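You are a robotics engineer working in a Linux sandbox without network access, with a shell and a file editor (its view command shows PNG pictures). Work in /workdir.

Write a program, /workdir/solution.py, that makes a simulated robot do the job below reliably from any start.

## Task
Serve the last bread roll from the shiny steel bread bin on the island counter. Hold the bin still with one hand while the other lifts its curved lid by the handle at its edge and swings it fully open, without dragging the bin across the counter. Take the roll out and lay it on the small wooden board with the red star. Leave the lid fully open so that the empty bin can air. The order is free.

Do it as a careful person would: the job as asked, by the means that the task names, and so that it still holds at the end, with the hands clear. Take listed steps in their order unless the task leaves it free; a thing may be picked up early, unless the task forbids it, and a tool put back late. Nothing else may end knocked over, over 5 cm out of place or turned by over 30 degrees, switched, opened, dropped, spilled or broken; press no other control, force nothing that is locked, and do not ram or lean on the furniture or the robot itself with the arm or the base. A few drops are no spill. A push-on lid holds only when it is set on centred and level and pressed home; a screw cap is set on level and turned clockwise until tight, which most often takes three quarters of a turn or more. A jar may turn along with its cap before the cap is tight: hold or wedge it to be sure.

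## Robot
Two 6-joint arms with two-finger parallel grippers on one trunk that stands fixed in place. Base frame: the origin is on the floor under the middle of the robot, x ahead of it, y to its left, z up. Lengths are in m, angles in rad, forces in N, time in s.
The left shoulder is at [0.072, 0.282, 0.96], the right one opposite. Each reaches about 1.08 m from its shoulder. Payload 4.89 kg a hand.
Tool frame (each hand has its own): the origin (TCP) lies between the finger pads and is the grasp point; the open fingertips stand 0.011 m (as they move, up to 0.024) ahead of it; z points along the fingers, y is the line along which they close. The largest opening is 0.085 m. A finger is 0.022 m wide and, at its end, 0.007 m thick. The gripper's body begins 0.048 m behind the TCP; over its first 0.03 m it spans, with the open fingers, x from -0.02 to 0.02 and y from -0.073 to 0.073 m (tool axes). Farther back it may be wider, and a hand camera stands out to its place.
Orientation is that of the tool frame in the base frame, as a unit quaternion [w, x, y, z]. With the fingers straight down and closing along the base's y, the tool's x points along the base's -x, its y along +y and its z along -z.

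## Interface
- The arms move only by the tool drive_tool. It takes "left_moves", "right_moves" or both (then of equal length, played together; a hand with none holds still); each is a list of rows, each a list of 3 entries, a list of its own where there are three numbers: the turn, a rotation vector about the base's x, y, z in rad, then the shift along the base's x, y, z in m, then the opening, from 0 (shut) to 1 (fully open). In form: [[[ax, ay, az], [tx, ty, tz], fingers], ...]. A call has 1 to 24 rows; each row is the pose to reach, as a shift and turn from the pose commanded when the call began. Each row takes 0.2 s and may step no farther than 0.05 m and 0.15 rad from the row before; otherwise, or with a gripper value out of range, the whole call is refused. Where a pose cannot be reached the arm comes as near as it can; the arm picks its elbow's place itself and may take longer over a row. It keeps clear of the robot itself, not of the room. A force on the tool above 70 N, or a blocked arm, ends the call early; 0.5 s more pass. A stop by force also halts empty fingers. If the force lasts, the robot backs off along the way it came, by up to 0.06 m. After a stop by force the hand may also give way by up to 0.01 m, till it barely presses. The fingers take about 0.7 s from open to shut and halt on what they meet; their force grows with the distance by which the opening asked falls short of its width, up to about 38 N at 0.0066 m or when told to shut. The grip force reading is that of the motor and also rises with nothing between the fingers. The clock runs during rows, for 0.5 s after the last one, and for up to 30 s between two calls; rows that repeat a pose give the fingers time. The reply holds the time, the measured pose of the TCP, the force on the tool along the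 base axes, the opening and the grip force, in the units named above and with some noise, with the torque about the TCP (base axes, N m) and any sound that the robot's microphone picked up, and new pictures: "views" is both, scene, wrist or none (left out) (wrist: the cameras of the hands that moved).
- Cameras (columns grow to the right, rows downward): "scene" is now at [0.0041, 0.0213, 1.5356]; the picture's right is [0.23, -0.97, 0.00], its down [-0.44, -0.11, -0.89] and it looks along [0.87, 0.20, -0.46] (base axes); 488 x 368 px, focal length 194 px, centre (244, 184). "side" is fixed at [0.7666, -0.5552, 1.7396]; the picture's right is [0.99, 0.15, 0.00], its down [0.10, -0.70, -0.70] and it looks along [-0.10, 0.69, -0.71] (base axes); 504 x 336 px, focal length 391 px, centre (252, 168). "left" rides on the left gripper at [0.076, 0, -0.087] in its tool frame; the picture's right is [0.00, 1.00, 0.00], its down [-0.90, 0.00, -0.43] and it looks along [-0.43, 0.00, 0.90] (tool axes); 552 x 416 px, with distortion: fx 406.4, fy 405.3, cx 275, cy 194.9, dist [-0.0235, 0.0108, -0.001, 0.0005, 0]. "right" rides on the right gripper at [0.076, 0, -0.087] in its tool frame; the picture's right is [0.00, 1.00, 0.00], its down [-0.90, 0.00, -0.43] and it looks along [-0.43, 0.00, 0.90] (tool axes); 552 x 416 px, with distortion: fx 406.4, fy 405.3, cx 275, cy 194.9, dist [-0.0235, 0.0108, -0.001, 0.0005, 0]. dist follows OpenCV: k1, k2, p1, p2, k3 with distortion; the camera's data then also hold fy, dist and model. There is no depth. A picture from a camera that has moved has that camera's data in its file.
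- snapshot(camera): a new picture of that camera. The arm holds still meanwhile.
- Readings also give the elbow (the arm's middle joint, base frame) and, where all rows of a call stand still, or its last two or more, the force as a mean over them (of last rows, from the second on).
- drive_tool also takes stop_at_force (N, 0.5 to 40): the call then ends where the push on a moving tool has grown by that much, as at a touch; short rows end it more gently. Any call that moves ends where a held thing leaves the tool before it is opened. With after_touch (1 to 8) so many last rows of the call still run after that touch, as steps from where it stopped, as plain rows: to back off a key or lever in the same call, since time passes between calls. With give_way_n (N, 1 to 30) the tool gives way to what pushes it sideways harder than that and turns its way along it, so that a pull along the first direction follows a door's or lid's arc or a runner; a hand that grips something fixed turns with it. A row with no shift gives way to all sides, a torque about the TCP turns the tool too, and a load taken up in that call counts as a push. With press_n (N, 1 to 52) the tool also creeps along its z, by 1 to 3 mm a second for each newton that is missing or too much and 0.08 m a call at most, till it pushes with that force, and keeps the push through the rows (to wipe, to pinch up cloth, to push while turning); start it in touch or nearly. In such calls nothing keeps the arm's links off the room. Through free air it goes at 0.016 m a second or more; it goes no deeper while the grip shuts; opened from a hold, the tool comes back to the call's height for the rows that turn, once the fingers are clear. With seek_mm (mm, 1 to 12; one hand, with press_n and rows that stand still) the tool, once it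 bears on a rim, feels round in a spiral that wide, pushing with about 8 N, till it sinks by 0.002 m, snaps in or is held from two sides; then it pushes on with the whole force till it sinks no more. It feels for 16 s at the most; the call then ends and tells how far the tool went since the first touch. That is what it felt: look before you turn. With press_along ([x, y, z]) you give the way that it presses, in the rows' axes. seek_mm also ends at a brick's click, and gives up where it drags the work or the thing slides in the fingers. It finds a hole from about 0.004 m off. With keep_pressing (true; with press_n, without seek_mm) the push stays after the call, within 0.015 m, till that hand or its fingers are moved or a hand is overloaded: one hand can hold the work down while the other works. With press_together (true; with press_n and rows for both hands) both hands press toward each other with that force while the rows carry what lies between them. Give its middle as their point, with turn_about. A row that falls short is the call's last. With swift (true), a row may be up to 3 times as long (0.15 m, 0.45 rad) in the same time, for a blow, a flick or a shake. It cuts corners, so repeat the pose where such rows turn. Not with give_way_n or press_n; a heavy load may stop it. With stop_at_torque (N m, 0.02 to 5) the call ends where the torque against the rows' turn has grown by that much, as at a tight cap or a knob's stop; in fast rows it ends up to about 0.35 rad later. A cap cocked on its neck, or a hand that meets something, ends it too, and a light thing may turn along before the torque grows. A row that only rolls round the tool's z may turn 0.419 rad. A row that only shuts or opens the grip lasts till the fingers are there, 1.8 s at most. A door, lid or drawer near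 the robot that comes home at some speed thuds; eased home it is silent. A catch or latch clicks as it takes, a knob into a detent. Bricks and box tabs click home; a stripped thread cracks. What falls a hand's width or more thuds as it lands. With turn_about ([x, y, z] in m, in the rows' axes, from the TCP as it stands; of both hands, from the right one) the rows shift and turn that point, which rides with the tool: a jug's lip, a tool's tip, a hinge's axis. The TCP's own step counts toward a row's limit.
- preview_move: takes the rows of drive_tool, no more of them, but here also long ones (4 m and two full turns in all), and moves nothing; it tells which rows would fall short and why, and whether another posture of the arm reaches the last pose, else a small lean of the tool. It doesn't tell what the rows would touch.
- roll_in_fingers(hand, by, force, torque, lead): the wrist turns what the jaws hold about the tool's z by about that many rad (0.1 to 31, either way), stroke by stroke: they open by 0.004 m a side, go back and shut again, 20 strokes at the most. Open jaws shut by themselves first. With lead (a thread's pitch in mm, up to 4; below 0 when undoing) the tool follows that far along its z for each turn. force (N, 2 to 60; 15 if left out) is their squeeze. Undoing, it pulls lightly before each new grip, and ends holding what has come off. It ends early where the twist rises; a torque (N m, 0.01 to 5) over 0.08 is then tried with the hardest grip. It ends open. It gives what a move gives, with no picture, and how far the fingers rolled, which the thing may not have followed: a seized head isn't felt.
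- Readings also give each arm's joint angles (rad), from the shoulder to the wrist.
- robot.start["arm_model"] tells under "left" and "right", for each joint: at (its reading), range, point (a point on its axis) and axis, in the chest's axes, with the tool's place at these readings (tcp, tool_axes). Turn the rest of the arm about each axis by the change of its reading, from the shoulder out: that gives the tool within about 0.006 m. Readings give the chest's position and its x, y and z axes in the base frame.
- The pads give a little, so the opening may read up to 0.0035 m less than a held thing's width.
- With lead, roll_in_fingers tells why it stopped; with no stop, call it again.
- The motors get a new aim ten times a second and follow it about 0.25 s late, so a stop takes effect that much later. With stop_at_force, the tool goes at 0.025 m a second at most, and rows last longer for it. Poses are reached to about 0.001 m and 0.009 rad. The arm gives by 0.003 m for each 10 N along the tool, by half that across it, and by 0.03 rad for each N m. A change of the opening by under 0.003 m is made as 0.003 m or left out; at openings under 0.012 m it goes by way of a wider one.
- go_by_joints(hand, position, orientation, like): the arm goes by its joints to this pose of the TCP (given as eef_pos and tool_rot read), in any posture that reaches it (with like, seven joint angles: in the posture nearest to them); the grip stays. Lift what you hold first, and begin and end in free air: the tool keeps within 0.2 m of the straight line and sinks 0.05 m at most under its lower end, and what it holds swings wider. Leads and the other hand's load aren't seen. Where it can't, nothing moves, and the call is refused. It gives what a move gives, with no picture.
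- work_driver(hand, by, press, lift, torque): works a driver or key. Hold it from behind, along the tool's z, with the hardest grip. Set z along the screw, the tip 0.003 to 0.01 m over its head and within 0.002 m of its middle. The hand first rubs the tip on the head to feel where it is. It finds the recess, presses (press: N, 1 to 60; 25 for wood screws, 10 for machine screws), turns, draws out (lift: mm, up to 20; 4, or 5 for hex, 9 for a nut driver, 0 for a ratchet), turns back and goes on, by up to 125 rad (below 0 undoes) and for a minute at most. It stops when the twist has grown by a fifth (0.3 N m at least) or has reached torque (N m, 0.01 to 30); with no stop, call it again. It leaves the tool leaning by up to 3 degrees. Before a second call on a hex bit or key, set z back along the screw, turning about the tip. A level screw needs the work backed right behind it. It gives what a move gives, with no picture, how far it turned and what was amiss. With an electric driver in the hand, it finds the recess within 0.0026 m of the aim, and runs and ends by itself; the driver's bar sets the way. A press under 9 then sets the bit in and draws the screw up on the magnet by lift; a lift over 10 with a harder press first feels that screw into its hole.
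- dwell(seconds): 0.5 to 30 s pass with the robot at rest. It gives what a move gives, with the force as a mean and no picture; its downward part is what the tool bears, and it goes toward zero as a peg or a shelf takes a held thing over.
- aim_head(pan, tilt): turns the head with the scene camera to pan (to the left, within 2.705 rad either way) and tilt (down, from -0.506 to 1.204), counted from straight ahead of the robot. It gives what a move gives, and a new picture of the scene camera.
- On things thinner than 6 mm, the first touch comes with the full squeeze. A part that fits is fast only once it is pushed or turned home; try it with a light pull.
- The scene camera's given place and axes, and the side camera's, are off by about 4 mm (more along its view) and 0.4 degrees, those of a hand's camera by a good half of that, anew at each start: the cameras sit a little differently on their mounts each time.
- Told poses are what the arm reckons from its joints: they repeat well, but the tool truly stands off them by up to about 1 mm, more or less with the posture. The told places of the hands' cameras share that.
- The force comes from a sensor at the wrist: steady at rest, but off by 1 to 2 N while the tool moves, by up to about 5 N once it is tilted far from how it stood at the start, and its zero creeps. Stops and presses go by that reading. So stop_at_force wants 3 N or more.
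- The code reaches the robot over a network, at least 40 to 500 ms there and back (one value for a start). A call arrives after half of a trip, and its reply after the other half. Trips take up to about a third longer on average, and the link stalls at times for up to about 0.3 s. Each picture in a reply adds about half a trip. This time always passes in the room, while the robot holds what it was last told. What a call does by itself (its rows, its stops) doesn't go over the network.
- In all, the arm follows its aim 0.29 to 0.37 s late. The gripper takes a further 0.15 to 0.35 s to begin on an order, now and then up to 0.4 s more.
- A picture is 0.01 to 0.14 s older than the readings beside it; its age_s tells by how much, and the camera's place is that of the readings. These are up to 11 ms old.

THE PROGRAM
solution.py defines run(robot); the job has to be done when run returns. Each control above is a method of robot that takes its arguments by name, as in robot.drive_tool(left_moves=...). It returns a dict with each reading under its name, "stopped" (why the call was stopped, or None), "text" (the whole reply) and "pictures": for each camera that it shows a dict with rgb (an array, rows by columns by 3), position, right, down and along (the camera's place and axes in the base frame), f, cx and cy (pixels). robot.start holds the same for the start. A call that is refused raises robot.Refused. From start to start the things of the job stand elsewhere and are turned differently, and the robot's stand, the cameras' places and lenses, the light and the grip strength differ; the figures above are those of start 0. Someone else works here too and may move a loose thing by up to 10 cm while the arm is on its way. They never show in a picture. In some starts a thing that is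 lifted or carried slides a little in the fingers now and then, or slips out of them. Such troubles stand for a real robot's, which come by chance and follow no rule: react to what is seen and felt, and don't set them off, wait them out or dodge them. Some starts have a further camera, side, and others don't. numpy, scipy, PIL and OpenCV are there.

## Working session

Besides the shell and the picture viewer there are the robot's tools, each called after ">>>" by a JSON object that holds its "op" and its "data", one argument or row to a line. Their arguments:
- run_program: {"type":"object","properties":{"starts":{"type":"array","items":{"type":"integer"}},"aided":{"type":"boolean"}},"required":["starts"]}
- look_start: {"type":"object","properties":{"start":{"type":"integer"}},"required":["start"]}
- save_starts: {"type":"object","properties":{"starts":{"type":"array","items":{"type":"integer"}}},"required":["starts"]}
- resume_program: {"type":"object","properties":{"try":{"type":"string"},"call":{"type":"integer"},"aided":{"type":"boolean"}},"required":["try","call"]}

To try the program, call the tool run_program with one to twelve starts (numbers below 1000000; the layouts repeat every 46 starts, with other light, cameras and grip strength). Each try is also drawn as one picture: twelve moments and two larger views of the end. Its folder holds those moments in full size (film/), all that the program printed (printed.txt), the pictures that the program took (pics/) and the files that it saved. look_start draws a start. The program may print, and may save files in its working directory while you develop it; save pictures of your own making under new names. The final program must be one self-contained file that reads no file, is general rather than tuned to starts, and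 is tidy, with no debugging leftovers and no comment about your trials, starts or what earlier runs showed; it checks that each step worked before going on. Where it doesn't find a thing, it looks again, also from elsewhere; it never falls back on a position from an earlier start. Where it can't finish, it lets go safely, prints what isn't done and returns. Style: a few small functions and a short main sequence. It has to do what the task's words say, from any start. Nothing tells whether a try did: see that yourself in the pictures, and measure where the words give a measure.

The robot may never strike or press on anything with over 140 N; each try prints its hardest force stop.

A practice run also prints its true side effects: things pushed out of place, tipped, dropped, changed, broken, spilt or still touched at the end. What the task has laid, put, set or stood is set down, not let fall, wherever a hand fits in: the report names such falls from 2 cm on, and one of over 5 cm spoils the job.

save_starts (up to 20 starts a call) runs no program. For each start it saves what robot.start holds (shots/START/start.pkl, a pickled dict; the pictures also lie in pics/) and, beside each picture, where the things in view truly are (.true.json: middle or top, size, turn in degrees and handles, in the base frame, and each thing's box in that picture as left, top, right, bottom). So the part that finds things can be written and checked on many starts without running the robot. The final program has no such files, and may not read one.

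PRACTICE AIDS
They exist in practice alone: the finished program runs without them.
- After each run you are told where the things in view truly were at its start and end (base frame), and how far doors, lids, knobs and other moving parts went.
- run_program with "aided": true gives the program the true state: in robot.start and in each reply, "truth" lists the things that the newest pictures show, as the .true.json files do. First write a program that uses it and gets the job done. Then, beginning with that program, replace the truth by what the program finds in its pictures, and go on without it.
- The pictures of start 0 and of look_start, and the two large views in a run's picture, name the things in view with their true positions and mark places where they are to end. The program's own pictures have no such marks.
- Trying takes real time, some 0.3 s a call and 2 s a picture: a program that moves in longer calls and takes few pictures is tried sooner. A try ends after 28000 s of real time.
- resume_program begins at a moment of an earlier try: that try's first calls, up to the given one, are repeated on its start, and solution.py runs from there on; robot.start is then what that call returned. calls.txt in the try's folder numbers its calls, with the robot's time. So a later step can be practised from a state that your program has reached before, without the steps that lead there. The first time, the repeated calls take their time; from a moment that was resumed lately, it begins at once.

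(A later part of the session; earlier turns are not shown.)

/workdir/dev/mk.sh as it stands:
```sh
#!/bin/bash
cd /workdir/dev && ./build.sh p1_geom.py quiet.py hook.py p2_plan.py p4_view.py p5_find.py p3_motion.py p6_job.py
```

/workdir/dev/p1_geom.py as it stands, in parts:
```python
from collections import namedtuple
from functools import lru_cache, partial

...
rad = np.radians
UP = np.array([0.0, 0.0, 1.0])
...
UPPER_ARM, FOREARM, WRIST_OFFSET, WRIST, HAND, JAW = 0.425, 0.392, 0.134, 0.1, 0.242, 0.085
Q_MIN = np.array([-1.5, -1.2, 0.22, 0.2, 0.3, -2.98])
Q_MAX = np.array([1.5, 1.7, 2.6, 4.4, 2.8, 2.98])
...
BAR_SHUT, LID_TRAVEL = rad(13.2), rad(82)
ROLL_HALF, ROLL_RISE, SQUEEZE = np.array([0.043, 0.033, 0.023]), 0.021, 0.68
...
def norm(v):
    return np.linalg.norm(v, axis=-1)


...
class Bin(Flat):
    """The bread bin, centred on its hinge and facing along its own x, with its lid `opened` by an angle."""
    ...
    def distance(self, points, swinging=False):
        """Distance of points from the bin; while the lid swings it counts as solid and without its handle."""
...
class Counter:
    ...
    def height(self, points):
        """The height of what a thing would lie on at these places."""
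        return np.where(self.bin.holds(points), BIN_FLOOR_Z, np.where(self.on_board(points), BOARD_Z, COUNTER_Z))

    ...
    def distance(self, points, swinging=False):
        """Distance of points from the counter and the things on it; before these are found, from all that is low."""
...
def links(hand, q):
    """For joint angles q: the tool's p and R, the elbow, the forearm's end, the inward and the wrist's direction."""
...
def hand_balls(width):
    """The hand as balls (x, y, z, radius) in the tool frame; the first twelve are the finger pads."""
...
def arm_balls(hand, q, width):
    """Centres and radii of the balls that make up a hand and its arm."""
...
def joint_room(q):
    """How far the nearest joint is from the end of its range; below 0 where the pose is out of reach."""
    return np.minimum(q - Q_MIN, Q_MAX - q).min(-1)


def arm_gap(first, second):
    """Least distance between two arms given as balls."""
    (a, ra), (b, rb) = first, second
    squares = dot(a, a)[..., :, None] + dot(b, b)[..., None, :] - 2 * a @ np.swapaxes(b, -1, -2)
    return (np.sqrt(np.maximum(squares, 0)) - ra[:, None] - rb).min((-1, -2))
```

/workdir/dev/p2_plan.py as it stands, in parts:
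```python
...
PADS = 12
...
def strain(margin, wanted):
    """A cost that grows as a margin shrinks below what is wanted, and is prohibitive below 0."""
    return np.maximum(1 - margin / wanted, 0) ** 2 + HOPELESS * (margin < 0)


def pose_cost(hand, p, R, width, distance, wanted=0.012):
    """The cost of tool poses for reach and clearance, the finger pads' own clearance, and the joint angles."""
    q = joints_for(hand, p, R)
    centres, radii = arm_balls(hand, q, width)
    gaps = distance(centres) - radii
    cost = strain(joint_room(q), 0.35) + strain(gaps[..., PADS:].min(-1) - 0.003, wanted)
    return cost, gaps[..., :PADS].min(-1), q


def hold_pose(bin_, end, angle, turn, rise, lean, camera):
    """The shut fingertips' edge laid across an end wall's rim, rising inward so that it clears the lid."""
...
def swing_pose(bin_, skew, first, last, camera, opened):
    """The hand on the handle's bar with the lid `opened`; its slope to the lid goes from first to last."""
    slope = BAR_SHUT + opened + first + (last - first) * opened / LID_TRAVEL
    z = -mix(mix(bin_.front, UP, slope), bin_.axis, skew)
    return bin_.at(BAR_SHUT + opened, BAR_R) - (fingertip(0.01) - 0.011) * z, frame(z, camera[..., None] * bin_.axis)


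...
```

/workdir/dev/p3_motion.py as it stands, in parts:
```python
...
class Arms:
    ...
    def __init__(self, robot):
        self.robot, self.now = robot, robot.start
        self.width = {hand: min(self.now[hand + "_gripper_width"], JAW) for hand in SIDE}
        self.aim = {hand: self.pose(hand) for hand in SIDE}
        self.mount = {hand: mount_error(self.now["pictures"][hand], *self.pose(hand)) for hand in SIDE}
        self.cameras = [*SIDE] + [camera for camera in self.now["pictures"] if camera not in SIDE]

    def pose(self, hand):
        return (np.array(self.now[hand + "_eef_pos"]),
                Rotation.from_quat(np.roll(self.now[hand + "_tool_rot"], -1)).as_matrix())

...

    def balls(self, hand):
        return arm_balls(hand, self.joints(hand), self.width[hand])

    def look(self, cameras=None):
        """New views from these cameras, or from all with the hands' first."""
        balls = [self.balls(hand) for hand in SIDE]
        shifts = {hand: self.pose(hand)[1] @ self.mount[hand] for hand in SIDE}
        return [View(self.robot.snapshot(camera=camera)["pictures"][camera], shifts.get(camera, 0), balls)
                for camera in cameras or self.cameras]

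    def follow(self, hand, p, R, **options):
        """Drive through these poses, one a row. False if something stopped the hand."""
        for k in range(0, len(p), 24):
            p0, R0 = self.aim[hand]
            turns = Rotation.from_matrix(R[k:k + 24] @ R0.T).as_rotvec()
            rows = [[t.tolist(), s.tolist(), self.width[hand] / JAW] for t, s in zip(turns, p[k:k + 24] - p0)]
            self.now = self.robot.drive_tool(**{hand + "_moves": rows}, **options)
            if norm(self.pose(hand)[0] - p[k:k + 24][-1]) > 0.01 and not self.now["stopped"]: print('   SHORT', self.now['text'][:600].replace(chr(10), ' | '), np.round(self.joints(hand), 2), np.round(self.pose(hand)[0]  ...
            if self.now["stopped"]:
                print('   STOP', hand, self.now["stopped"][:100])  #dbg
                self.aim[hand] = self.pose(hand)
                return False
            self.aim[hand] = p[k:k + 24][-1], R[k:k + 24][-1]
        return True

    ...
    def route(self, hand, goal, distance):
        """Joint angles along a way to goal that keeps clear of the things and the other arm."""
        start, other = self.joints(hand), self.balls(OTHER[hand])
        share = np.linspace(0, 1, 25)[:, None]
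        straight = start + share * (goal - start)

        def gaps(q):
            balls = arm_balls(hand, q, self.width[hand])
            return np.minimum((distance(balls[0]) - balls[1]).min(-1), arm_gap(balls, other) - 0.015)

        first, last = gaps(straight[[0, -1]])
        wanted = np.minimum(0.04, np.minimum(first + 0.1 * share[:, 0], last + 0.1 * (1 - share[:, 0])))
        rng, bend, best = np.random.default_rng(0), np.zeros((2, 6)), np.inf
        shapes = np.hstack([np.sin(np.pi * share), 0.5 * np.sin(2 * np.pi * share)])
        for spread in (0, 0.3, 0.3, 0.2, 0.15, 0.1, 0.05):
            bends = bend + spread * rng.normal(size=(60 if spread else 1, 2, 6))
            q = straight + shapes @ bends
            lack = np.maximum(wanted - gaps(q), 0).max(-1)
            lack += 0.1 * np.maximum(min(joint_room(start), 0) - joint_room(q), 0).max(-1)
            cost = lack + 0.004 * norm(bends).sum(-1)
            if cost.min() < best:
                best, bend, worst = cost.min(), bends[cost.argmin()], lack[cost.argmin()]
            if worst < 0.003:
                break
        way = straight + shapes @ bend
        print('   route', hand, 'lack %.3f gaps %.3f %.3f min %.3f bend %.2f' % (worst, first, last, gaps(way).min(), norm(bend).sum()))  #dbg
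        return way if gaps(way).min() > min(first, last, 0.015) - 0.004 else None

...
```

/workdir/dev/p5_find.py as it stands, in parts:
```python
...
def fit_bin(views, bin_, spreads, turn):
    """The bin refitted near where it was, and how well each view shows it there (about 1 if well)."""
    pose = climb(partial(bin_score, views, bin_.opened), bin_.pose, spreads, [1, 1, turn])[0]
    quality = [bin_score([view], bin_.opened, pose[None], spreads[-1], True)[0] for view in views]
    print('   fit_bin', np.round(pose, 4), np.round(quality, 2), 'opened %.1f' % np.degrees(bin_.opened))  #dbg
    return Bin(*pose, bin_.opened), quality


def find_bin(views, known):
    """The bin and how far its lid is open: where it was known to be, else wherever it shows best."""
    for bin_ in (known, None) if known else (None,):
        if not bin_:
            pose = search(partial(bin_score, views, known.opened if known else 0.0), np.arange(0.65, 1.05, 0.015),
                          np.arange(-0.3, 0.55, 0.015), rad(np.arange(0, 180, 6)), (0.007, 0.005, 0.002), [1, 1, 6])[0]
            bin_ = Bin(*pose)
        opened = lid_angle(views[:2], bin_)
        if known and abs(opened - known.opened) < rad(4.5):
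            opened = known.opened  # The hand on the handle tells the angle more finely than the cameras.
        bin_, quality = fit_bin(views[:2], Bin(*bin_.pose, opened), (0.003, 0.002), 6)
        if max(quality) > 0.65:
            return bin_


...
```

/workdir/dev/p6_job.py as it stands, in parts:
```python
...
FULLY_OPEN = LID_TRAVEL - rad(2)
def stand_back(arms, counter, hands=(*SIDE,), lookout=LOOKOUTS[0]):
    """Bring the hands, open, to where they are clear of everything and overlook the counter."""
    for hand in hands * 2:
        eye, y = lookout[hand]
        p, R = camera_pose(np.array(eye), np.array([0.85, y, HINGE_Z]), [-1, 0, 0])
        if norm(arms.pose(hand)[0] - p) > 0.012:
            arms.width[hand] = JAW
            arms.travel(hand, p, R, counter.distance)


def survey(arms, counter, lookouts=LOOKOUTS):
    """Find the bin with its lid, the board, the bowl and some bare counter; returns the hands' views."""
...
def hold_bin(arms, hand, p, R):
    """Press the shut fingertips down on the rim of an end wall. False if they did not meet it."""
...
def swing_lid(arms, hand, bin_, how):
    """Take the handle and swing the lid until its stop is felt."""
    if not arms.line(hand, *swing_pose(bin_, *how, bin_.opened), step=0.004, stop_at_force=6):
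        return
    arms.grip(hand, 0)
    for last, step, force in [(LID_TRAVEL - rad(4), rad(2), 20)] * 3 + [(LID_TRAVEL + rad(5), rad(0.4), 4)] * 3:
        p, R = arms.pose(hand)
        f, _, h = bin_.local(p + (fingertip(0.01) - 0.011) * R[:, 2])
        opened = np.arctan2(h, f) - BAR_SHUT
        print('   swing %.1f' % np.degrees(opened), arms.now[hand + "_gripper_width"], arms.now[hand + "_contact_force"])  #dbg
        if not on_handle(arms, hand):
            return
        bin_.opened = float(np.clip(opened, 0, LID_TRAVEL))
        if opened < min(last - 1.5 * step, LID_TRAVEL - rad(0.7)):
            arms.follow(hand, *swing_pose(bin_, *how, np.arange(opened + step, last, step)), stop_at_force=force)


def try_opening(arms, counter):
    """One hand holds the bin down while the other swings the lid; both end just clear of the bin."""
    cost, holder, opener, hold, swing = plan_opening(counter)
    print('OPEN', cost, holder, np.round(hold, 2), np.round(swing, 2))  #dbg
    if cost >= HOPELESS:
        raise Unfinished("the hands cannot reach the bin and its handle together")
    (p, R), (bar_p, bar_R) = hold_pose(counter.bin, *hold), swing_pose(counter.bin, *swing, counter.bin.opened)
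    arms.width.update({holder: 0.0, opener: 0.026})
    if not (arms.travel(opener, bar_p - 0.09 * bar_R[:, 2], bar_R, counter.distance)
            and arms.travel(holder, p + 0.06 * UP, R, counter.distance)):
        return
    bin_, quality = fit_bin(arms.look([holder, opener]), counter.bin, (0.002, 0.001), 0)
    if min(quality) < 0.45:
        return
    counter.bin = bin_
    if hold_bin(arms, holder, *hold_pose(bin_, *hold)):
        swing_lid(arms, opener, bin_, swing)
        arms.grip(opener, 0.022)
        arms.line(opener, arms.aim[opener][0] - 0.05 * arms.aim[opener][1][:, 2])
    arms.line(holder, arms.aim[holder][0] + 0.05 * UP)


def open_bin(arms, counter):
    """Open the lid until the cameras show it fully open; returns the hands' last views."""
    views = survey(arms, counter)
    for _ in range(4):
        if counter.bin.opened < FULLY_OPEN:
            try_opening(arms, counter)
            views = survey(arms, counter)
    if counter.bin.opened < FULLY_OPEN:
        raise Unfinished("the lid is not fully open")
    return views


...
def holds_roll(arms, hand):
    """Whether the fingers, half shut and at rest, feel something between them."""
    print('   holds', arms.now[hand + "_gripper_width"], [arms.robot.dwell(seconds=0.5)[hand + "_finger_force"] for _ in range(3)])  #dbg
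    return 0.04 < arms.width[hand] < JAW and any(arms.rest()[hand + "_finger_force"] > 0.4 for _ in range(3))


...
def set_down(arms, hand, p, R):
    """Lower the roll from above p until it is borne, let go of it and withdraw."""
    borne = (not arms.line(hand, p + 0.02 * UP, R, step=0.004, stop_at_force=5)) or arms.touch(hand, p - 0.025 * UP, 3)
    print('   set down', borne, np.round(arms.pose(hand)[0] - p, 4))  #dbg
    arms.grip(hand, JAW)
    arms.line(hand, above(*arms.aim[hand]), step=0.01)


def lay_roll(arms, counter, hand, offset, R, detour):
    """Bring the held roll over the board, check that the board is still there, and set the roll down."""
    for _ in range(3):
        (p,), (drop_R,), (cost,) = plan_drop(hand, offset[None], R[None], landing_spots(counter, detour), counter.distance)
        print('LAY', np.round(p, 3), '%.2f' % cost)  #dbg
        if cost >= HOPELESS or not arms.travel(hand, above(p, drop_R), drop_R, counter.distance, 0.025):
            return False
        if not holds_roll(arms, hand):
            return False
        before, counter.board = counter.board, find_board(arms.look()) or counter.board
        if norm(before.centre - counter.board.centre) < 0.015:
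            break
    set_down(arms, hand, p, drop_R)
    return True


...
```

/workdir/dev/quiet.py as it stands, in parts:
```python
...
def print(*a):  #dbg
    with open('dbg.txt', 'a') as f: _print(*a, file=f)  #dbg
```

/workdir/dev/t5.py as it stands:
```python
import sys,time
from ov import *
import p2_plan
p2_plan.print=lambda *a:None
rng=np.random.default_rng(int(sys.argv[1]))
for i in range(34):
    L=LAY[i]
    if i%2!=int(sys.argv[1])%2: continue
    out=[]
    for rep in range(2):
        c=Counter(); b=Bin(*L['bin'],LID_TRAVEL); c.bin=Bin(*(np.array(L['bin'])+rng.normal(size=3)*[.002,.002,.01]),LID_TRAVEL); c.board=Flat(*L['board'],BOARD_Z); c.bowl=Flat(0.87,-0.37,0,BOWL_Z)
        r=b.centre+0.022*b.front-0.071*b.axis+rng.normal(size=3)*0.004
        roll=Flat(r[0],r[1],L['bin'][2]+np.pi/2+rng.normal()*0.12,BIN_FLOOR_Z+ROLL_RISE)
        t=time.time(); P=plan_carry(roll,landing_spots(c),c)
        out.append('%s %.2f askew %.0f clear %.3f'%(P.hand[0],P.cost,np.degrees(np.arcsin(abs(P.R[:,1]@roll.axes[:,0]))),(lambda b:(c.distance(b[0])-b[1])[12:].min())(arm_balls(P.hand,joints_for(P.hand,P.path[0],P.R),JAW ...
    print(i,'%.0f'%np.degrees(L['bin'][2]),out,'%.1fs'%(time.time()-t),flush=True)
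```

>>> {"op": "resume_program", "data": {
  "try": "010_start3",
  "call": 37
}}

```text
start 3: the program ran to its end; ended at 94 s after 21 calls; force stops 0; side effects: none; picture: runs/015_start3/film.png
truly, at the start (base frame, m): bread bin middle [0.874, 0.211, 1.029], turned -99.0 degrees; bread bin lid middle [0.8, 0.223, 1.06], turned to -0.0 degrees (shut 0.0, open 82.0); breakfast board middle [0.836, -0.11, 0.956], turned -87.0 degrees
truly, at the end (base frame, m): bread bin middle [0.874, 0.211, 1.029], turned -99.0 degrees; bread bin lid middle [0.942, 0.201, 1.065], turned to 82.0 degrees (shut 0.0, open 82.0); bread roll middle [0.863, 0.285, 0.981]; breakfast board middle [0.836, -0.11, 0.956], turned -87.0 degrees
truly, parts that move: bread bin lid turns from 0 (shut) to 82 (open) degrees: -0 at the start, -0 to 82 on the way, 82 at the end; tin cupboard top drawer slides from 0 (shut) to 225 (open) mm: 0 at the start, 0 to 0 on the way, 0 at the end
03  0.314  1.244  1.696  1.784 -0.454] [-0. -0.  0.] None 3]
8 [ 0.01  0.32  1.27  1.7   1.92 -0.72] every row is in reach
   got [ 0.009  0.321  1.272  1.707  1.922 -0.721] [-0.001 -0.    -0.   ] None 3]
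12 [ 0.02  0.32  1.3   1.76  2.08 -0.99] every row is in reach
   got [ 0.024  0.318  1.306  1.765  2.075 -0.988] [-0.    -0.001  0.   ] None 3]
16 [ 0.05  0.31  1.34  1.86  2.24 -1.25] every row is in reach
   got [ 0.049  0.309  1.339  1.859  2.239 -1.246] [-0.001  0.     0.   ] None 3]
20 [ 0.08  0.3   1.37  1.99  2.4  -1.49] every row is in reach
   got [ 0.082  0.295  1.381  1.995  2.4   -1.496] [-0.001 -0.001  0.001] None 3]
24 [ 0.12  0.29  1.41  2.13  2.54 -1.71] every row is in reach
   got [ 0.119  0.293  1.412  2.135  2.545 -1.71 ] [-0.001 -0.     0.   ] None 3]
28 [ 0.16  0.3   1.44  2.28  2.64 -1.9 ] left hand would fall short: row 2, 3, 4 (row 2: the arm would meet the robot's body; short by 0.006 m and 0.035 rad; no clear posture reaches the last pose from here; it does with the tool turned by [-0.017, 0.122, 0.227] rad about the base axes)
   got [ 0.129  0.293  1.421  2.176  2.573 -1.77 ] [-0.     0.01  -0.012] None 3]
32 [ 0.19  0.33  1.47  2.42  2.69 -2.06] left hand would fall short: row 1, 2, 3, 4 (row 1: the arm would meet the robot's body; short by 0.004 m and 0.035 rad; no clear posture reaches the last pose from here; it does with the tool turned by [-0.017, 0.122, 0.227] rad about the base axes)
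   got [ 0.129  0.293  1.421  2.176  2.573 -1.77 ] [-0.003  0.03  -0.009] None 3]
t: 93.5
left_eef_pos: [0.7219, 0.4047, 1.2387]
left_tool_rot: [-0.205, 0.63, 0.587, 0.466]
left_contact_force: [-2.0, -2.3, 3.5]
left_moment: [-0.22, 0.0, -0.06]
left_gripper_width: 0.0848
left_finger_force: 0.1
left_joint angles: [0.129, 0.293, 0.0, 1.421, 2.176, 2.573, -1.77]
left_elbow: [0.1811, 0.3971, 1.367]
left hand out of reach, approached as far as the arm can: row 1 (row 1: the arm would meet the robot's body; short by 0.004 m and 0.035 rad)
right_eef_pos: [0.6423, -0.1703, 1.3755]
right_tool_rot: [0.038, 0.009, 0.983, 0.181]
right_contact_force: [-1.0, 1.9, -0.2]
right_moment: [-0.25, -0.1, -0.06]
right_gripper_width: 0.0851
right_finger_force: 0.1
right_joint angles: [0.052, 0.384, 0.0, 0.539, 1.026, 1.213, 0.091]
right_elbow: [0.218, -0.4049, 1.3538]
left joints allow a turn about the tool's z of: [0.0, -2.269]
chest position: [0.0001, 0.0001, 0.9599]
chest axes: [[1.0, 0.0, 0.0], [0.0, 1.0, 0.0], [0.0, 0.0, 1.0]]
head pan, tilt: [0.253, 0.723]
```

```bash
cd /workdir/dev; cat > t7.py <<'E'
from p1_geom import *
np.set_printoptions(suppress=True,linewidth=190)
q5s=np.arange(0.3,2.81,0.2); print('   ',q5s.round(1))
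for q4 in np.arange(0.2,4.5,0.3):
    row=[]
    for q5 in q5s:
        q=np.array([[0,0.4,1.2,q4,q5,q6] for q6 in np.arange(-3,3,0.1)])
        cen,r=arm_balls('left',q,JAW); n=41
        d=norm(cen[:,:36,None]-cen[:,None,n+3:n+12])-r[:36,None]-r[n+3:n+12]
        row.append(d.min())
    print('%.1f'%q4,(np.array(row)*1000).round().astype(int))
E
python t7.py
```

```text
    [0.3 0.5 0.7 0.9 1.1 1.3 1.5 1.7 1.9 2.1 2.3 2.5 2.7]
0.2 [117 114 108 100  81  57  32   9  -8 -19 -31 -42 -46]
0.5 [117 114 108 100  92  79  57  37  20   3 -14 -25 -39]
0.8 [117 114 108 100  92  82  72  60  39  19   3 -20 -39]
1.1 [117 114 108 100  92  82  72  61  46  27   3 -20 -39]
1.4 [117 114 108 100  92  82  72  61  46  27   3 -20 -39]
1.7 [117 114 108 100  92  82  72  61  46  27   3 -20 -39]
2.0 [117 114 108 100  92  82  72  61  46  27   3 -20 -39]
2.3 [117 114 108 100  92  82  72  61  46  27   3 -20 -39]
2.6 [117 114 108 100  92  82  72  61  46  27   3 -20 -39]
2.9 [117 114 108 100  92  82  72  61  46  27   3 -20 -39]
3.2 [117 114 108 100  92  82  72  61  46  27   3 -20 -39]
3.5 [117 114 108 100  92  82  72  61  46  27   3 -20 -39]
3.8 [117 114 108 100  92  82  72  61  46  27   3 -20 -39]
4.1 [117 114 108 100  92  82  72  61  46  27   3 -20 -39]
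4.4 [117 114 108 100  92  82  72  61  46  25  -2 -27 -49]
```

```bash
cd /workdir/dev; cat > ed.py <<'E'
def sub(f,old,new):
    s=open('/workdir/dev/'+f).read(); assert s.count(old)==1,(f,s.count(old),old); open('/workdir/dev/'+f,'w').write(s.replace(old,new))
E
python - <<'E'
from ed import sub
sub('p1_geom.py',"Q_MIN = np.array([-1.5, -1.2, 0.22, 0.2, 0.3, -2.98])","Q_MIN = np.array([-1.5, -1.2, 0.22, 0.4, 0.3, -2.98])")
sub('p1_geom.py','''def arm_gap(first''','''def wrist_room(hand, q, width):
    """How far the hand is from where the robot stops it, lest it meet the end of its own forearm."""
    p, R, _, end, inward, _ = links(hand, q)
    balls = hand_balls(width)
    balls = balls[balls[:, 2] > -0.112]
    return (norm(balls[:, :3] - (end - 0.015 * inward - p)[..., None, :] @ R) - balls[:, 3]).min(-1) - 0.072


def arm_gap(first''')
sub('p2_plan.py',"    cost = strain(joint_room(q), 0.35) + strain(gaps[..., PADS:].min(-1) - 0.003, wanted)\n",
"    cost = strain(joint_room(q), 0.35) + strain(wrist_room(hand, q, width), 0.008)\n    cost += strain(gaps[..., PADS:].min(-1) - 0.003, wanted)\n")
sub('p3_motion.py',"        self.robot, self.now = robot, robot.start\n","        self.robot, self.now, self.chance = robot, robot.start, np.random.default_rng(0)\n")
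sub('p3_motion.py','''            return np.minimum((distance(balls[0]) - balls[1]).min(-1), arm_gap(balls, other) - 0.015)
''','''            load = distance(links(hand, q)[0]) - 0.03 if self.half_shut(hand) else np.inf
            return reduce(np.minimum, [(distance(balls[0]) - balls[1]).min(-1), arm_gap(balls, other) - 0.015,
                                       3 * wrist_room(hand, q, self.width[hand]) + 0.025, load])
''')
sub('p1_geom.py',"from functools import lru_cache, partial","from functools import lru_cache, partial, reduce")
sub('p3_motion.py',"        rng, bend, best = np.random.default_rng(0), np.zeros((2, 6)), np.inf\n","        bend, best = np.zeros((2, 6)), np.inf\n")
sub('p3_motion.py',"spread * rng.normal(","spread * self.chance.normal(")
sub('p3_motion.py',"min(first, last, 0.015) - 0.004","min(first, max(last, 0), 0.015) - 0.004")
sub('p3_motion.py','''    def balls(self, hand):''','''    def half_shut(self, hand):
        return 0.04 < self.width[hand] < JAW - 0.01

    def balls(self, hand):''')
sub('p3_motion.py',"> 0.01 and not self.now[\"stopped\"]: print('   SHORT', self.now['text'][:600].replace(chr(10), ' | '),","> 0.025 and not self.now[\"stopped\"]: print('   SHORT', [l for l in self.now['text'].split(chr(10)) if 'reach' in l],")
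sub('p6_job.py',"return 0.04 < arms.width[hand] < JAW and any(","return arms.half_shut(hand) and any(")
sub('p6_job.py',"    print('   holds', arms.now","    if arms.half_shut(hand): print('   holds', arms.now")
sub('p6_job.py','''    for last, step, force in [(LID_TRAVEL - rad(4), rad(2), 20)] * 3 + [(LID_TRAVEL + rad(5), rad(0.4), 4)] * 3:
''','''    swings = [(LID_TRAVEL - rad(3), rad(2), force) for force in (15, 25, 40)]
    creeps = [(LID_TRAVEL + rad(2.5), rad(0.4), force) for force in (4, 5, 6, 8, 12)]
    for last, step, force in swings + creeps:
''')
sub('p6_job.py','''        if opened < min(last - 1.5 * step, LID_TRAVEL - rad(0.7)):
            arms.follow(hand, *swing_pose(bin_, *how, np.arange(opened + step, last, step)), stop_at_force=force)
''','''        if opened < min(last - step, LID_TRAVEL - rad(0.9)):
            angles = np.arange(last, opened + step / 2, -step)[::-1]
            arms.follow(hand, *swing_pose(bin_, *how, angles), stop_at_force=force)
''')
sub('p6_job.py',"def try_opening(arms, counter):","def try_opening(arms, counter, wary):")
sub('p6_job.py','''    bin_, quality = fit_bin(arms.look([holder, opener]), counter.bin, (0.002, 0.001), 0)
    if min(quality) < 0.45:
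        return
    counter.bin = bin_
    if hold_bin(arms, holder, *hold_pose(bin_, *hold)):
        swing_lid(arms, opener, bin_, swing)
''','''    seen = refit_bin(arms.look([holder, opener]), counter.bin)
    if wary and not seen:
        return
    counter.bin = seen or counter.bin
    if hold_bin(arms, holder, *hold_pose(counter.bin, *hold)):
        swing_lid(arms, opener, counter.bin, swing)
''')
sub('p6_job.py',"arms.aim[holder][0] + 0.05 * UP","arms.aim[holder][0] + 0.06 * UP")
sub('p6_job.py','''    for _ in range(4):
        if counter.bin.opened < FULLY_OPEN:
            try_opening(arms, counter)
''','''    for attempt in range(5):
        if counter.bin.opened < FULLY_OPEN:
            try_opening(arms, counter, wary=attempt < 2)
''')
sub('p5_find.py','''def find_bin(views, known):''','''def refit_bin(views, bin_):
    """The bin and its lid's angle as views from close by show them; None if they are not about where they were."""
    angles = np.unique(np.clip(bin_.opened + rad(np.arange(-3, 3.1, 0.5)), 0, LID_TRAVEL))
    fits = [fit_bin(views, Bin(*bin_.pose, angle), (0.002, 0.001), 0) for angle in angles]
    bin_, quality = max(fits, key=lambda fit: sum(fit[1]))
    print('   refit', np.round(bin_.pose, 4), np.round(quality, 2), 'opened %.1f' % np.degrees(bin_.opened))  #dbg
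    return bin_ if min(quality) > 0.42 else None


def find_bin(views, known):''')
sub('p5_find.py',"    print('   fit_bin',","    if turn: print('   fit_bin',")
sub('p6_job.py','''        if norm(arms.pose(hand)[0] - p) > 0.012:
            arms.width[hand] = JAW
''','''        if norm(arms.pose(hand)[0] - p) > 0.012:
            if holds_roll(arms, hand):
                here, axes = arms.pose(hand)
                set_down(arms, hand, np.r_[here[:2], counter.height(here) + ROLL_RISE], axes)
            arms.width[hand] = JAW
''')
sub('p6_job.py','''        if norm(before.centre - counter.board.centre) < 0.015:
            break
    set_down(arms, hand, p, drop_R)
    return True
''','''        if norm(before.centre - counter.board.centre) < 0.015:
            set_down(arms, hand, p, drop_R)
            return True
    return False
''')
E
(OMP_NUM_THREADS=1 python t5.py 0 > a.txt &  OMP_NUM_THREADS=1 python t5.py 1 > b.txt; wait); sort -n a.txt b.txt; python m8.py; ./mk.sh
```

```text
0 180 ['l 0.95 askew 40 clear 0.009', 'l 0.71 askew 45 clear 0.013'] 3.9s
1 258 ['r 1.00 askew 65 clear 0.016', 'r 1.03 askew 70 clear 0.016'] 4.4s
2 180 ['l 1.15 askew 30 clear 0.008', 'l 1.01 askew 25 clear 0.009'] 3.7s
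3 171 ['l 0.80 askew 50 clear 0.016', 'l 0.60 askew 40 clear 0.014'] 3.9s
4 123 ['l 0.81 askew 50 clear 0.014', 'l 0.82 askew 40 clear 0.011'] 4.2s
5 241 ['r 0.93 askew 50 clear 0.016', 'r 0.91 askew 45 clear 0.015'] 3.7s
6 180 ['l 0.95 askew 60 clear 0.016', 'l 0.80 askew 50 clear 0.016'] 4.3s
7 180 ['l 0.88 askew 55 clear 0.016', 'l 0.69 askew 25 clear 0.010'] 4.5s
8 161 ['l 0.95 askew 60 clear 0.016', 'l 0.65 askew 40 clear 0.015'] 4.2s
9 161 ['l 0.65 askew 40 clear 0.016', 'l 0.82 askew 35 clear 0.010'] 4.5s
10 256 ['r 1.38 askew 60 clear 0.010', 'r 1.17 askew 70 clear 0.011'] 4.4s
11 188 ['l 0.73 askew 30 clear 0.010', 'l 0.76 askew 45 clear 0.013'] 5.0s
12 104 ['l 0.88 askew 55 clear 0.015', 'l 0.67 askew 40 clear 0.017'] 4.4s
13 259 ['r 1.02 askew 65 clear 0.014', 'r 0.95 askew 60 clear 0.020'] 4.7s
14 127 ['l 1.99 askew 70 clear 0.010', 'l 1.62 askew 55 clear 0.013'] 4.1s
15 148 ['l 1.01 askew 65 clear 0.015', 'l 0.88 askew 55 clear 0.015'] 4.6s
16 180 ['r 0.83 askew 35 clear 0.010', 'r 0.65 askew 25 clear 0.010'] 4.1s
17 120 ['l 102.22 askew 50 clear 0.016', 'l 101.88 askew 25 clear 0.008'] 3.7s
18 108 ['l 0.88 askew 55 clear 0.014', 'l 0.95 askew 60 clear 0.017'] 4.0s
19 123 ['l 0.91 askew 30 clear 0.009', 'l 0.81 askew 25 clear 0.009'] 4.1s
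20 160 ['l 0.59 askew 35 clear 0.014', 'l 0.73 askew 45 clear 0.016'] 4.3s
21 210 ['r 0.81 askew 50 clear 0.016', 'r 0.74 askew 45 clear 0.016'] 4.1s
22 157 ['l 1.26 askew 70 clear 0.013', 'l 1.51 askew 60 clear 0.008'] 4.2s
23 180 ['l 0.88 askew 40 clear 0.010', 'l 0.87 askew 35 clear 0.009'] 4.3s
24 157 ['l 0.80 askew 50 clear 0.016', 'l 0.52 askew 20 clear 0.012'] 4.6s
25 113 ['l 101.99 askew 55 clear 0.016', 'l 101.94 askew 45 clear 0.017'] 3.9s
26 102 ['l 1.44 askew 65 clear 0.014', 'l 1.63 askew 60 clear 0.012'] 3.9s
27 102 ['l 0.78 askew 45 clear 0.012', 'l 0.83 askew 50 clear 0.013'] 3.9s
28 229 ['r 0.77 askew 45 clear 0.017', 'r 0.85 askew 55 clear 0.013'] 3.6s
29 127 ['l 101.67 askew 40 clear 0.016', 'l 101.87 askew 25 clear 0.011'] 3.8s
30 209 ['l 0.80 askew 50 clear 0.016', 'l 0.77 askew 35 clear 0.010'] 4.2s
31 111 ['l 0.81 askew 45 clear 0.016', 'l 0.79 askew 45 clear 0.016'] 3.9s
32 168 ['l 0.73 askew 45 clear 0.014', 'l 0.66 askew 25 clear 0.010'] 4.2s
33 174 ['l 0.88 askew 55 clear 0.015', 'l 0.88 askew 55 clear 0.016'] 4.1s
left [0.64 0.28 1.37] [-0.09  0.34  0.58  1.    1.35 -0.07] 0.36 1.3516833891949007
right [ 0.64 -0.17  1.37] [0.05 0.38 0.55 1.03 1.21 0.08] 0.33 1.3471815543033405
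0.33192434279235933
left [0.66 0.47 1.33] [-0.45  0.34  0.7   0.98  1.22 -0.45] 0.48 1.2990372721527137
right [ 0.65 -0.05  1.28] [0.39 0.44 0.72 1.37 1.65 0.39] 0.5 1.269463816559091
0.39235072394646764
left [0.65 0.1  1.3 ] [0.32 0.4  0.74 1.32 1.63 0.31] 0.52 1.287258429953556
right [ 0.66 -0.37  1.34] [-0.29  0.33  0.67  0.99  1.23 -0.27] 0.45 1.317923319274583
0.342401913748066
1020 ../solution.py
```

>>> {"op": "run_program", "data": {
  "starts": [15,68,115,162,210,257,304,352,399,446,493,525]
}}

```text
start 15: the program ran to its end; ended at 172 s after 84 calls; force stops 0; side effects: none; picture: runs/016_start15/film.png
truly, at the start (base frame, m): bread bin middle [0.825, 0.3, 1.029], turned -122.0 degrees; bread bin lid middle [0.762, 0.34, 1.06], turned to -0.0 degrees (shut 0.0, open 82.0); breakfast board middle [0.818, -0.012, 0.956], turned 115.0 degrees
truly, at the end (base frame, m): bread bin middle [0.825, 0.3, 1.029], turned -122.0 degrees; bread bin lid middle [0.883, 0.263, 1.065], turned to 82.0 degrees (shut 0.0, open 82.0); bread roll middle [0.817, -0.007, 0.982]; breakfast board middle [0.818, -0.012, 0.956], turned 115.0 degrees; apple middle [0.793, -0.33, 0.988], turned 90.0 degrees
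truly, parts that move: bread bin lid turns from 0 (shut) to 82 (open) degrees: -0 at the start, -0 to 82 on the way, 82 at the end; tin cupboard top drawer slides from 0 (shut) to 225 (open) mm: 0 at the start, 0 to 0 on the way, 0 at the end

start 68: the program ran to its end; ended at 153 s after 82 calls; force stops 0; side effects: none; picture: runs/016_start68/film.png
truly, at the start (base frame, m): bread bin middle [0.816, 0.149, 1.029], turned -113.0 degrees; bread bin lid middle [0.747, 0.179, 1.06], turned to -0.0 degrees (shut 0.0, open 82.0); breakfast board middle [0.836, -0.146, 0.956], turned 104.0 degrees; apple middle [0.743, -0.38, 0.988], turned 90.0 degrees
truly, at the end (base frame, m): bread bin middle [0.816, 0.149, 1.029], turned -113.0 degrees; bread bin lid middle [0.879, 0.122, 1.065], turned to 82.0 degrees (shut 0.0, open 82.0); bread roll middle [0.817, -0.151, 0.982]; breakfast board middle [0.836, -0.146, 0.956], turned 104.0 degrees
truly, parts that move: bread bin lid turns from 0 (shut) to 82 (open) degrees: -0 at the start, -0 to 82 on the way, 82 at the end; tin cupboard top drawer slides from 0 (shut) to 225 (open) mm: 0 at the start, 0 to 0 on the way, 0 at the end; salad cupboard top drawer slides from 0 (shut) to 225 (open) mm: 0 at the start, 0 to 0 on the way, 0 at the end

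start 115: the program ran to its end; ended at 163 s after 80 calls; force stops 0; side effects: none; picture: runs/016_start115/film.png
truly, at the start (base frame, m): bread bin middle [0.96, 0.15, 1.029], turned -90.0 degrees; bread bin lid middle [0.885, 0.15, 1.06], turned to -0.0 degrees (shut 0.0, open 82.0); breakfast board middle [0.814, -0.132, 0.956], turned -65.0 degrees
truly, at the end (base frame, m): bread bin middle [0.96, 0.15, 1.029], turned -90.0 degrees; bread bin lid middle [1.029, 0.15, 1.065], turned to 82.0 degrees (shut 0.0, open 82.0); bread roll middle [0.814, -0.133, 0.982]; breakfast board middle [0.814, -0.132, 0.956], turned -65.0 degrees
truly, parts that move: bread bin lid turns from 0 (shut) to 82 (open) degrees: -0 at the start, -0 to 82 on the way, 82 at the end; tin cupboard top drawer slides from 0 (shut) to 225 (open) mm: 0 at the start, 0 to 0 on the way, 0 at the end; salad cupboard top drawer slides from 0 (shut) to 225 (open) mm: 0 at the start, 0 to 0 on the way, 0 at the end

start 162: the program ran to its end; ended at 164 s after 81 calls; force stops 0; side effects: none; picture: runs/016_start162/film.png
truly, at the start (base frame, m): bread bin middle [0.811, 0.149, 1.029], turned -113.0 degrees; bread bin lid middle [0.742, 0.178, 1.06], turned to -0.0 degrees (shut 0.0, open 82.0); breakfast board middle [0.695, -0.159, 0.956], turned 0.0 degrees
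truly, at the end (base frame, m): bread bin middle [0.813, 0.15, 1.029], turned -113.0 degrees; bread bin lid middle [0.876, 0.123, 1.065], turned to 82.0 degrees (shut 0.0, open 82.0); bread roll middle [0.703, -0.156, 0.982]; breakfast board middle [0.695, -0.159, 0.956], turned 0.0 degrees
truly, parts that move: bread bin lid turns from 0 (shut) to 82 (open) degrees: -0 at the start, -0 to 82 on the way, 82 at the end; tin cupboard top drawer slides from 0 (shut) to 225 (open) mm: 0 at the start, 0 to 0 on the way, 0 at the end

start 210: the program ran to its end; ended at 157 s after 81 calls; force stops 0; side effects: none; picture: runs/016_start210/film.png
truly, at the start (base frame, m): bread bin middle [0.833, 0.221, 1.029], turned -168.0 degrees; bread bin lid middle [0.817, 0.294, 1.06], turned to -0.0 degrees (shut 0.0, open 82.0); breakfast board middle [0.916, -0.059, 0.956], turned -27.0 degrees
truly, at the end (base frame, m): bread bin middle [0.833, 0.221, 1.029], turned -168.0 degrees; bread bin lid middle [0.847, 0.154, 1.065], turned to 82.0 degrees (shut 0.0, open 82.0); bread roll middle [0.906, -0.072, 0.983]; breakfast board middle [0.916, -0.059, 0.956], turned -27.0 degrees; apple middle [0.793, -0.33, 0.988], turned 90.0 degrees
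truly, parts that move: bread bin lid turns from 0 (shut) to 82 (open) degrees: -0 at the start, -0 to 82 on the way, 82 at the end; tin cupboard top drawer slides from 0 (shut) to 225 (open) mm: 0 at the start, 0 to 0 on the way, 0 at the end

start 257: the program ran to its end; ended at 178 s after 83 calls; force stops 0; side effects: none; picture: runs/016_start257/film.png
truly, at the start (base frame, m): bread bin middle [0.938, 0.196, 1.029], turned -168.0 degrees; bread bin lid middle [0.923, 0.27, 1.06], turned to -0.0 degrees (shut 0.0, open 82.0); breakfast board middle [0.871, -0.105, 0.956], turned 146.0 degrees
truly, at the end (base frame, m): bread bin middle [0.938, 0.196, 1.029], turned -168.0 degrees; bread bin lid middle [0.952, 0.129, 1.065], turned to 82.0 degrees (shut 0.0, open 82.0); bread roll middle [0.874, -0.105, 0.982]; breakfast board middle [0.871, -0.105, 0.956], turned 146.0 degrees
truly, parts that move: bread bin lid turns from 0 (shut) to 82 (open) degrees: -0 at the start, -0 to 82 on the way, 82 at the end; tin cupboard top drawer slides from 0 (shut) to 225 (open) mm: 0 at the start, 0 to 0 on the way, 0 at the end

start 304: the program ran to its end; ended at 178 s after 86 calls; force stops 0; side effects: none; picture: runs/016_start304/film.png
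truly, at the start (base frame, m): bread bin middle [0.832, 0.23, 1.029], turned -41.0 degrees; bread bin lid middle [0.783, 0.173, 1.06], turned to -0.0 degrees (shut 0.0, open 82.0); breakfast board middle [0.951, -0.101, 0.956], turned -105.0 degrees
truly, at the end (base frame, m): bread bin middle [0.832, 0.23, 1.029], turned -41.0 degrees; bread bin lid middle [0.877, 0.283, 1.065], turned to 82.0 degrees (shut 0.0, open 82.0); bread roll middle [0.95, -0.103, 0.982]; breakfast board middle [0.951, -0.101, 0.956], turned -105.0 degrees
truly, parts that move: bread bin lid turns from 0 (shut) to 82 (open) degrees: -0 at the start, -0 to 82 on the way, 82 at the end; tin cupboard top drawer slides from 0 (shut) to 225 (open) mm: 0 at the start, 0 to 0 on the way, 0 at the end

start 352: the program ran to its end; ended at 158 s after 83 calls; force stops 0; side effects: none; picture: runs/016_start352/film.png
truly, at the start (base frame, m): bread bin middle [0.853, 0.215, 1.029], turned -61.0 degrees; bread bin lid middle [0.788, 0.178, 1.06], turned to -0.0 degrees (shut 0.0, open 82.0); breakfast board middle [0.797, -0.15, 0.956], turned 88.0 degrees
truly, at the end (base frame, m): bread bin middle [0.855, 0.216, 1.029], turned -60.0 degrees; bread bin lid middle [0.913, 0.25, 1.067], turned to 80.8 degrees (shut 0.0, open 82.0); bread roll middle [0.798, -0.152, 0.982]; breakfast board middle [0.797, -0.15, 0.956], turned 88.0 degrees
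truly, parts that move: bread bin lid turns from 0 (shut) to 82 (open) degrees: -0 at the start, -0 to 80.8 on the way, 80.8 at the end; tin cupboard top drawer slides from 0 (shut) to 225 (open) mm: 0 at the start, 0 to 0 on the way, 0 at the end; salad cupboard top drawer slides from 0 (shut) to 225 (open) mm: 0 at the start, 0 to 0 on the way, 0 at the end

start 399: the program ran to its end; ended at 182 s after 88 calls; force stops 0; side effects: none; picture: runs/016_start399/film.png
truly, at the start (base frame, m): bread bin middle [0.909, 0.149, 1.029], turned -159.0 degrees; bread bin lid middle [0.882, 0.219, 1.06], turned to -0.0 degrees (shut 0.0, open 82.0); breakfast board middle [0.848, -0.118, 0.956], turned 94.0 degrees
truly, at the end (base frame, m): bread bin middle [0.91, 0.149, 1.029], turned -159.0 degrees; bread bin lid middle [0.935, 0.085, 1.066], turned to 82.0 degrees (shut 0.0, open 82.0); bread roll middle [0.852, -0.117, 0.982]; breakfast board middle [0.848, -0.118, 0.956], turned 94.0 degrees
truly, parts that move: bread bin lid turns from 0 (shut) to 82 (open) degrees: -0 at the start, -0 to 82 on the way, 82 at the end; tin cupboard top drawer slides from 0 (shut) to 225 (open) mm: 0 at the start, 0 to 0 on the way, 0 at the end

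start 446: the program ran to its end; ended at 182 s after 81 calls; force stops 0; side effects: none; picture: runs/016_start446/film.png
truly, at the start (base frame, m): bread bin middle [0.911, 0.193, 1.029], turned -102.0 degrees; bread bin lid middle [0.838, 0.209, 1.06], turned to -0.0 degrees (shut 0.0, open 82.0); breakfast board middle [0.913, -0.094, 0.956], turned -105.0 degrees
truly, at the end (base frame, m): bread bin middle [0.911, 0.193, 1.029], turned -103.0 degrees; bread bin lid middle [0.978, 0.178, 1.065], turned to 82.0 degrees (shut 0.0, open 82.0); bread roll middle [0.914, -0.096, 0.982]; breakfast board middle [0.913, -0.094, 0.956], turned -105.0 degrees
truly, parts that move: bread bin lid turns from 0 (shut) to 82 (open) degrees: -0 at the start, -0 to 82 on the way, 82 at the end; tin cupboard top drawer slides from 0 (shut) to 225 (open) mm: 0 at the start, 0 to 0 on the way, 0 at the end

start 493: the program ran to its end; ended at 162 s after 82 calls; force stops 0; side effects: none; picture: runs/016_start493/film.png
truly, at the start (base frame, m): bread bin middle [0.84, 0.222, 1.029], turned -96.0 degrees; bread bin lid middle [0.765, 0.231, 1.06], turned to -0.0 degrees (shut 0.0, open 82.0); breakfast board middle [0.797, -0.088, 0.956], turned -55.0 degrees
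truly, at the end (base frame, m): bread bin middle [0.84, 0.222, 1.029], turned -96.0 degrees; bread bin lid middle [0.908, 0.215, 1.066], turned to 82.0 degrees (shut 0.0, open 82.0); bread roll middle [0.796, -0.084, 0.982]; breakfast board middle [0.797, -0.088, 0.956], turned -55.0 degrees
truly, parts that move: bread bin lid turns from 0 (shut) to 82 (open) degrees: -0 at the start, -0 to 82 on the way, 82 at the end; tin cupboard top drawer slides from 0 (shut) to 225 (open) mm: 0 at the start, 0 to 0 on the way, 0 at the end

start 525: the program ran to its end; ended at 160 s after 83 calls; force stops 0; side effects: none; picture: runs/016_start525/film.png
truly, at the start (base frame, m): bread bin middle [0.893, 0.192, 1.029], turned -147.0 degrees; bread bin lid middle [0.853, 0.255, 1.06], turned to -0.0 degrees (shut 0.0, open 82.0); breakfast board middle [0.865, -0.123, 0.956], turned -179.0 degrees
truly, at the end (base frame, m): bread bin middle [0.893, 0.192, 1.029], turned -147.0 degrees; bread bin lid middle [0.93, 0.134, 1.065], turned to 82.0 degrees (shut 0.0, open 82.0); bread roll middle [0.868, -0.12, 0.982]; breakfast board middle [0.865, -0.123, 0.956], turned -179.0 degrees
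truly, parts that move: bread bin lid turns from 0 (shut) to 82 (open) degrees: -0 at the start, -0 to 82 on the way, 82 at the end; tin cupboard top drawer slides from 0 (shut) to 225 (open) mm: 0 at the start, 0 to 0 on the way, 0 at the end
```

```bash
cd /workdir/runs; for s in 352 162 399 304; do echo == $s; grep -E "^OPEN|refit|fit_bin|hold |swing|STOP|SHORT|mount" 016_start$s/dbg.txt | cut -c1-110 | uniq; done; grep -h -E "SHORT" 016*/dbg.txt; grep -h refit 016*/dbg.txt
```

```text
== 352
   mount [ 0.0012 -0.0033  0.001 ] 1.84
   mount [ 0.0027 -0.002  -0.001 ] 1.88
   fit_bin [0.8517 0.215  3.6485] [1.   0.96] opened 0.0
OPEN 0.24925043250367665 right [ 1.    1.57  0.    0.31 -0.84 -1.  ] [-0.35  0.26  0.   -1.  ]
   refit [0.8533 0.2137 3.6485] [1.04 0.74] opened 0.0
   STOP right stopped in row 15 (right hand): the force on the tool changed by as much as was asked; the comma
   STOP right stopped in row 4 (right hand): the force on the tool changed by as much as was asked; the comman
   hold [-0.001  -0.0013 -0.0031] [ 0.8 -1.5 22.2]
   swing 0.2 0.0079 [5.0, 1.4, 1.9]
   swing 78.7 0.0079 [-2.4, 3.2, 1.9]
   STOP left stopped in row 7 (left hand): the force on the tool changed by as much as was asked; the commande
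   swing 81.0 0.0079 [-3.3, 4.2, 0.0]
   STOP left stopped in row 3 (left hand): the force on the tool changed by as much as was asked; the commande
   swing 81.6 0.0079 [-2.0, 6.5, 0.5]
   fit_bin [0.8523 0.2157 3.6605] [0.8  0.93] opened 81.6
   STOP left stopped in row 5 (left hand): the force on the tool changed by as much as was asked; the commande
   fit_bin [0.8523 0.2157 3.6605] [0.8  0.93] opened 81.6
   fit_bin [0.852  0.215  3.6565] [0.78 0.94] opened 81.6
== 162
   mount [ 0.0023 -0.0012 -0.0013] 1.67
   mount [ 0.0025 -0.0017 -0.0008] 1.92
   fit_bin [0.8077 0.1483 2.7454] [0.76 1.06] opened 0.0
OPEN 0.15352717957250114 right [ 1.    1.57  0.    0.31  0.   -1.  ] [ 0.    0.26 -0.26 -1.  ]
   refit [0.8123 0.1467 2.7454] [1.12 0.48] opened 0.0
   STOP right stopped in row 13 (right hand): the force on the tool changed by as much as was asked; the comma
   STOP right stopped in row 4 (right hand): the force on the tool changed by as much as was asked; the comman
   hold [-0.0003 -0.0008  0.0006] [ 1.  -1.3 24.8]
   swing 0.3 0.0078 [0.5, 2.5, -0.2]
   swing 78.9 0.0078 [-1.3, 1.5, -17.5]
   STOP left stopped in row 7 (left hand): the force on the tool changed by as much as was asked; the commande
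   swing 81.0 0.0078 [1.0, 0.3, -18.0]
   STOP left stopped in row 5 (left hand): the force on the tool changed by as much as was asked; the commande
   swing 81.7 0.0081 [1.6, 1.2, -16.9]
   fit_bin [0.811  0.1483 2.7374] [0.75 0.94] opened 81.7
   STOP left stopped in row 22 (left hand): the force on the tool changed by as much as was asked; the command
   fit_bin [0.811  0.1483 2.7394] [0.74 0.96] opened 81.7
   fit_bin [0.8107 0.1483 2.7334] [0.74 0.9 ] opened 81.7
== 399
   mount [0.0005 0.0028 0.0047] 1.91
   mount [-0.0002  0.0008  0.003 ] 2.00
   fit_bin [0.9083 0.1497 1.9437] [1.03 1.14] opened 0.0
OPEN 0.2823697049958805 right [ 1.    1.57  0.    0.31  0.63 -1.  ] [ 0.35  0.26 -0.26 -1.  ]
   refit [0.909  0.1507 1.9437] [1.3  0.57] opened 0.0
   STOP right stopped in row 13 (right hand): the force on the tool changed by as much as was asked; the comma
   STOP right stopped in row 4 (right hand): the force on the tool changed by as much as was asked; the comman
   hold [-0.0005 -0.0009  0.0001] [-1.1  0.9 25.9]
   swing 0.3 0.008 [-2.5, 2.6, -0.7]
   swing 78.9 0.008 [-1.3, 2.0, 2.8]
   STOP left stopped in row 3 (left hand): the force on the tool changed by as much as was asked; the commande
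   swing 79.6 0.008 [0.2, -1.2, 1.2]
   STOP left stopped in row 2 (left hand): the force on the tool changed by as much as was asked; the commande
   swing 79.8 0.008 [0.4, 0.1, 0.9]
   STOP left stopped in row 3 (left hand): the force on the tool changed by as much as was asked; the commande
   swing 80.1 0.008 [-0.4, -0.3, 1.4]
   STOP left stopped in row 3 (left hand): the force on the tool changed by as much as was asked; the commande
   swing 80.6 0.008 [-4.1, -0.7, -0.1]
   STOP left stopped in row 10 (left hand): the force on the tool changed by as much as was asked; the command
   fit_bin [0.91   0.1467 1.9377] [0.91 1.15] opened 80.6
   STOP left stopped in row 23 (left hand): the force on the tool changed by as much as was asked; the command
   fit_bin [0.91   0.1467 1.9377] [0.89 1.17] opened 80.6
   fit_bin [0.9107 0.1463 1.9377] [0.89 1.16] opened 80.6
== 304
   mount [ 0.0002  0.0003 -0.0002] 1.89
   mount [ 0.     -0.0017  0.0017] 2.01
   fit_bin [0.8307 0.231  4.0034] [0.91 0.98] opened 0.0
OPEN 0.4045418595649235 right [ 1.    1.31  0.    0.31 -0.84 -1.  ] [-0.35  0.26  0.    1.  ]
   refit [0.829  0.2267 4.0034] [1.21 0.74] opened 0.5
   STOP right stopped in row 15 (right hand): the force on the tool changed by as much as was asked; the comma
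   STOP right stopped in row 4 (right hand): the force on the tool changed by as much as was asked; the comman
   hold [-0.0008 -0.0023 -0.0043] [ 2.5 -2.4 26.2]
   swing 1.0 0.0079 [1.4, 1.0, 3.3]
   swing 78.8 0.0079 [2.2, -4.7, 6.4]
   STOP left stopped in row 14 (left hand): the force on the tool changed by as much as was asked; the command
   swing 83.8 0.0079 [-1.4, -3.4, -0.3]
   fit_bin [0.8307 0.2307 4.0014] [0.72 0.97] opened 82.0
   STOP right stopped in row 6 (right hand): the force on the tool changed by as much as was asked; the comman
   fit_bin [0.8307 0.2313 4.0034] [0.76 0.98] opened 82.0
   fit_bin [0.8307 0.231  4.0034] [0.74 0.97] opened 82.0
   refit [0.9603 0.1503 3.1409] [1.12 0.81] opened 0.0
   refit [0.8247 0.3007 2.578 ] [1.32 0.6 ] opened 0.0
   refit [0.8123 0.1467 2.7454] [1.12 0.48] opened 0.0
   refit [0.8333 0.2197 1.7795] [1.29 0.8 ] opened 0.0
   refit [0.939  0.1957 1.7702] [1.32 0.56] opened 0.0
   refit [0.829  0.2267 4.0034] [1.21 0.74] opened 0.5
   refit [0.8533 0.2137 3.6485] [1.04 0.74] opened 0.0
   refit [0.909  0.1507 1.9437] [1.3  0.57] opened 0.0
   refit [0.911  0.192  2.9214] [1.2  0.75] opened 0.0
   refit [0.84   0.2233 3.0289] [1.33 0.71] opened 0.5
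   refit [0.893  0.193  2.1364] [1.44 0.68] opened 0.0
   refit [0.817  0.1497 2.7367] [1.14 0.74] opened 0.0
```

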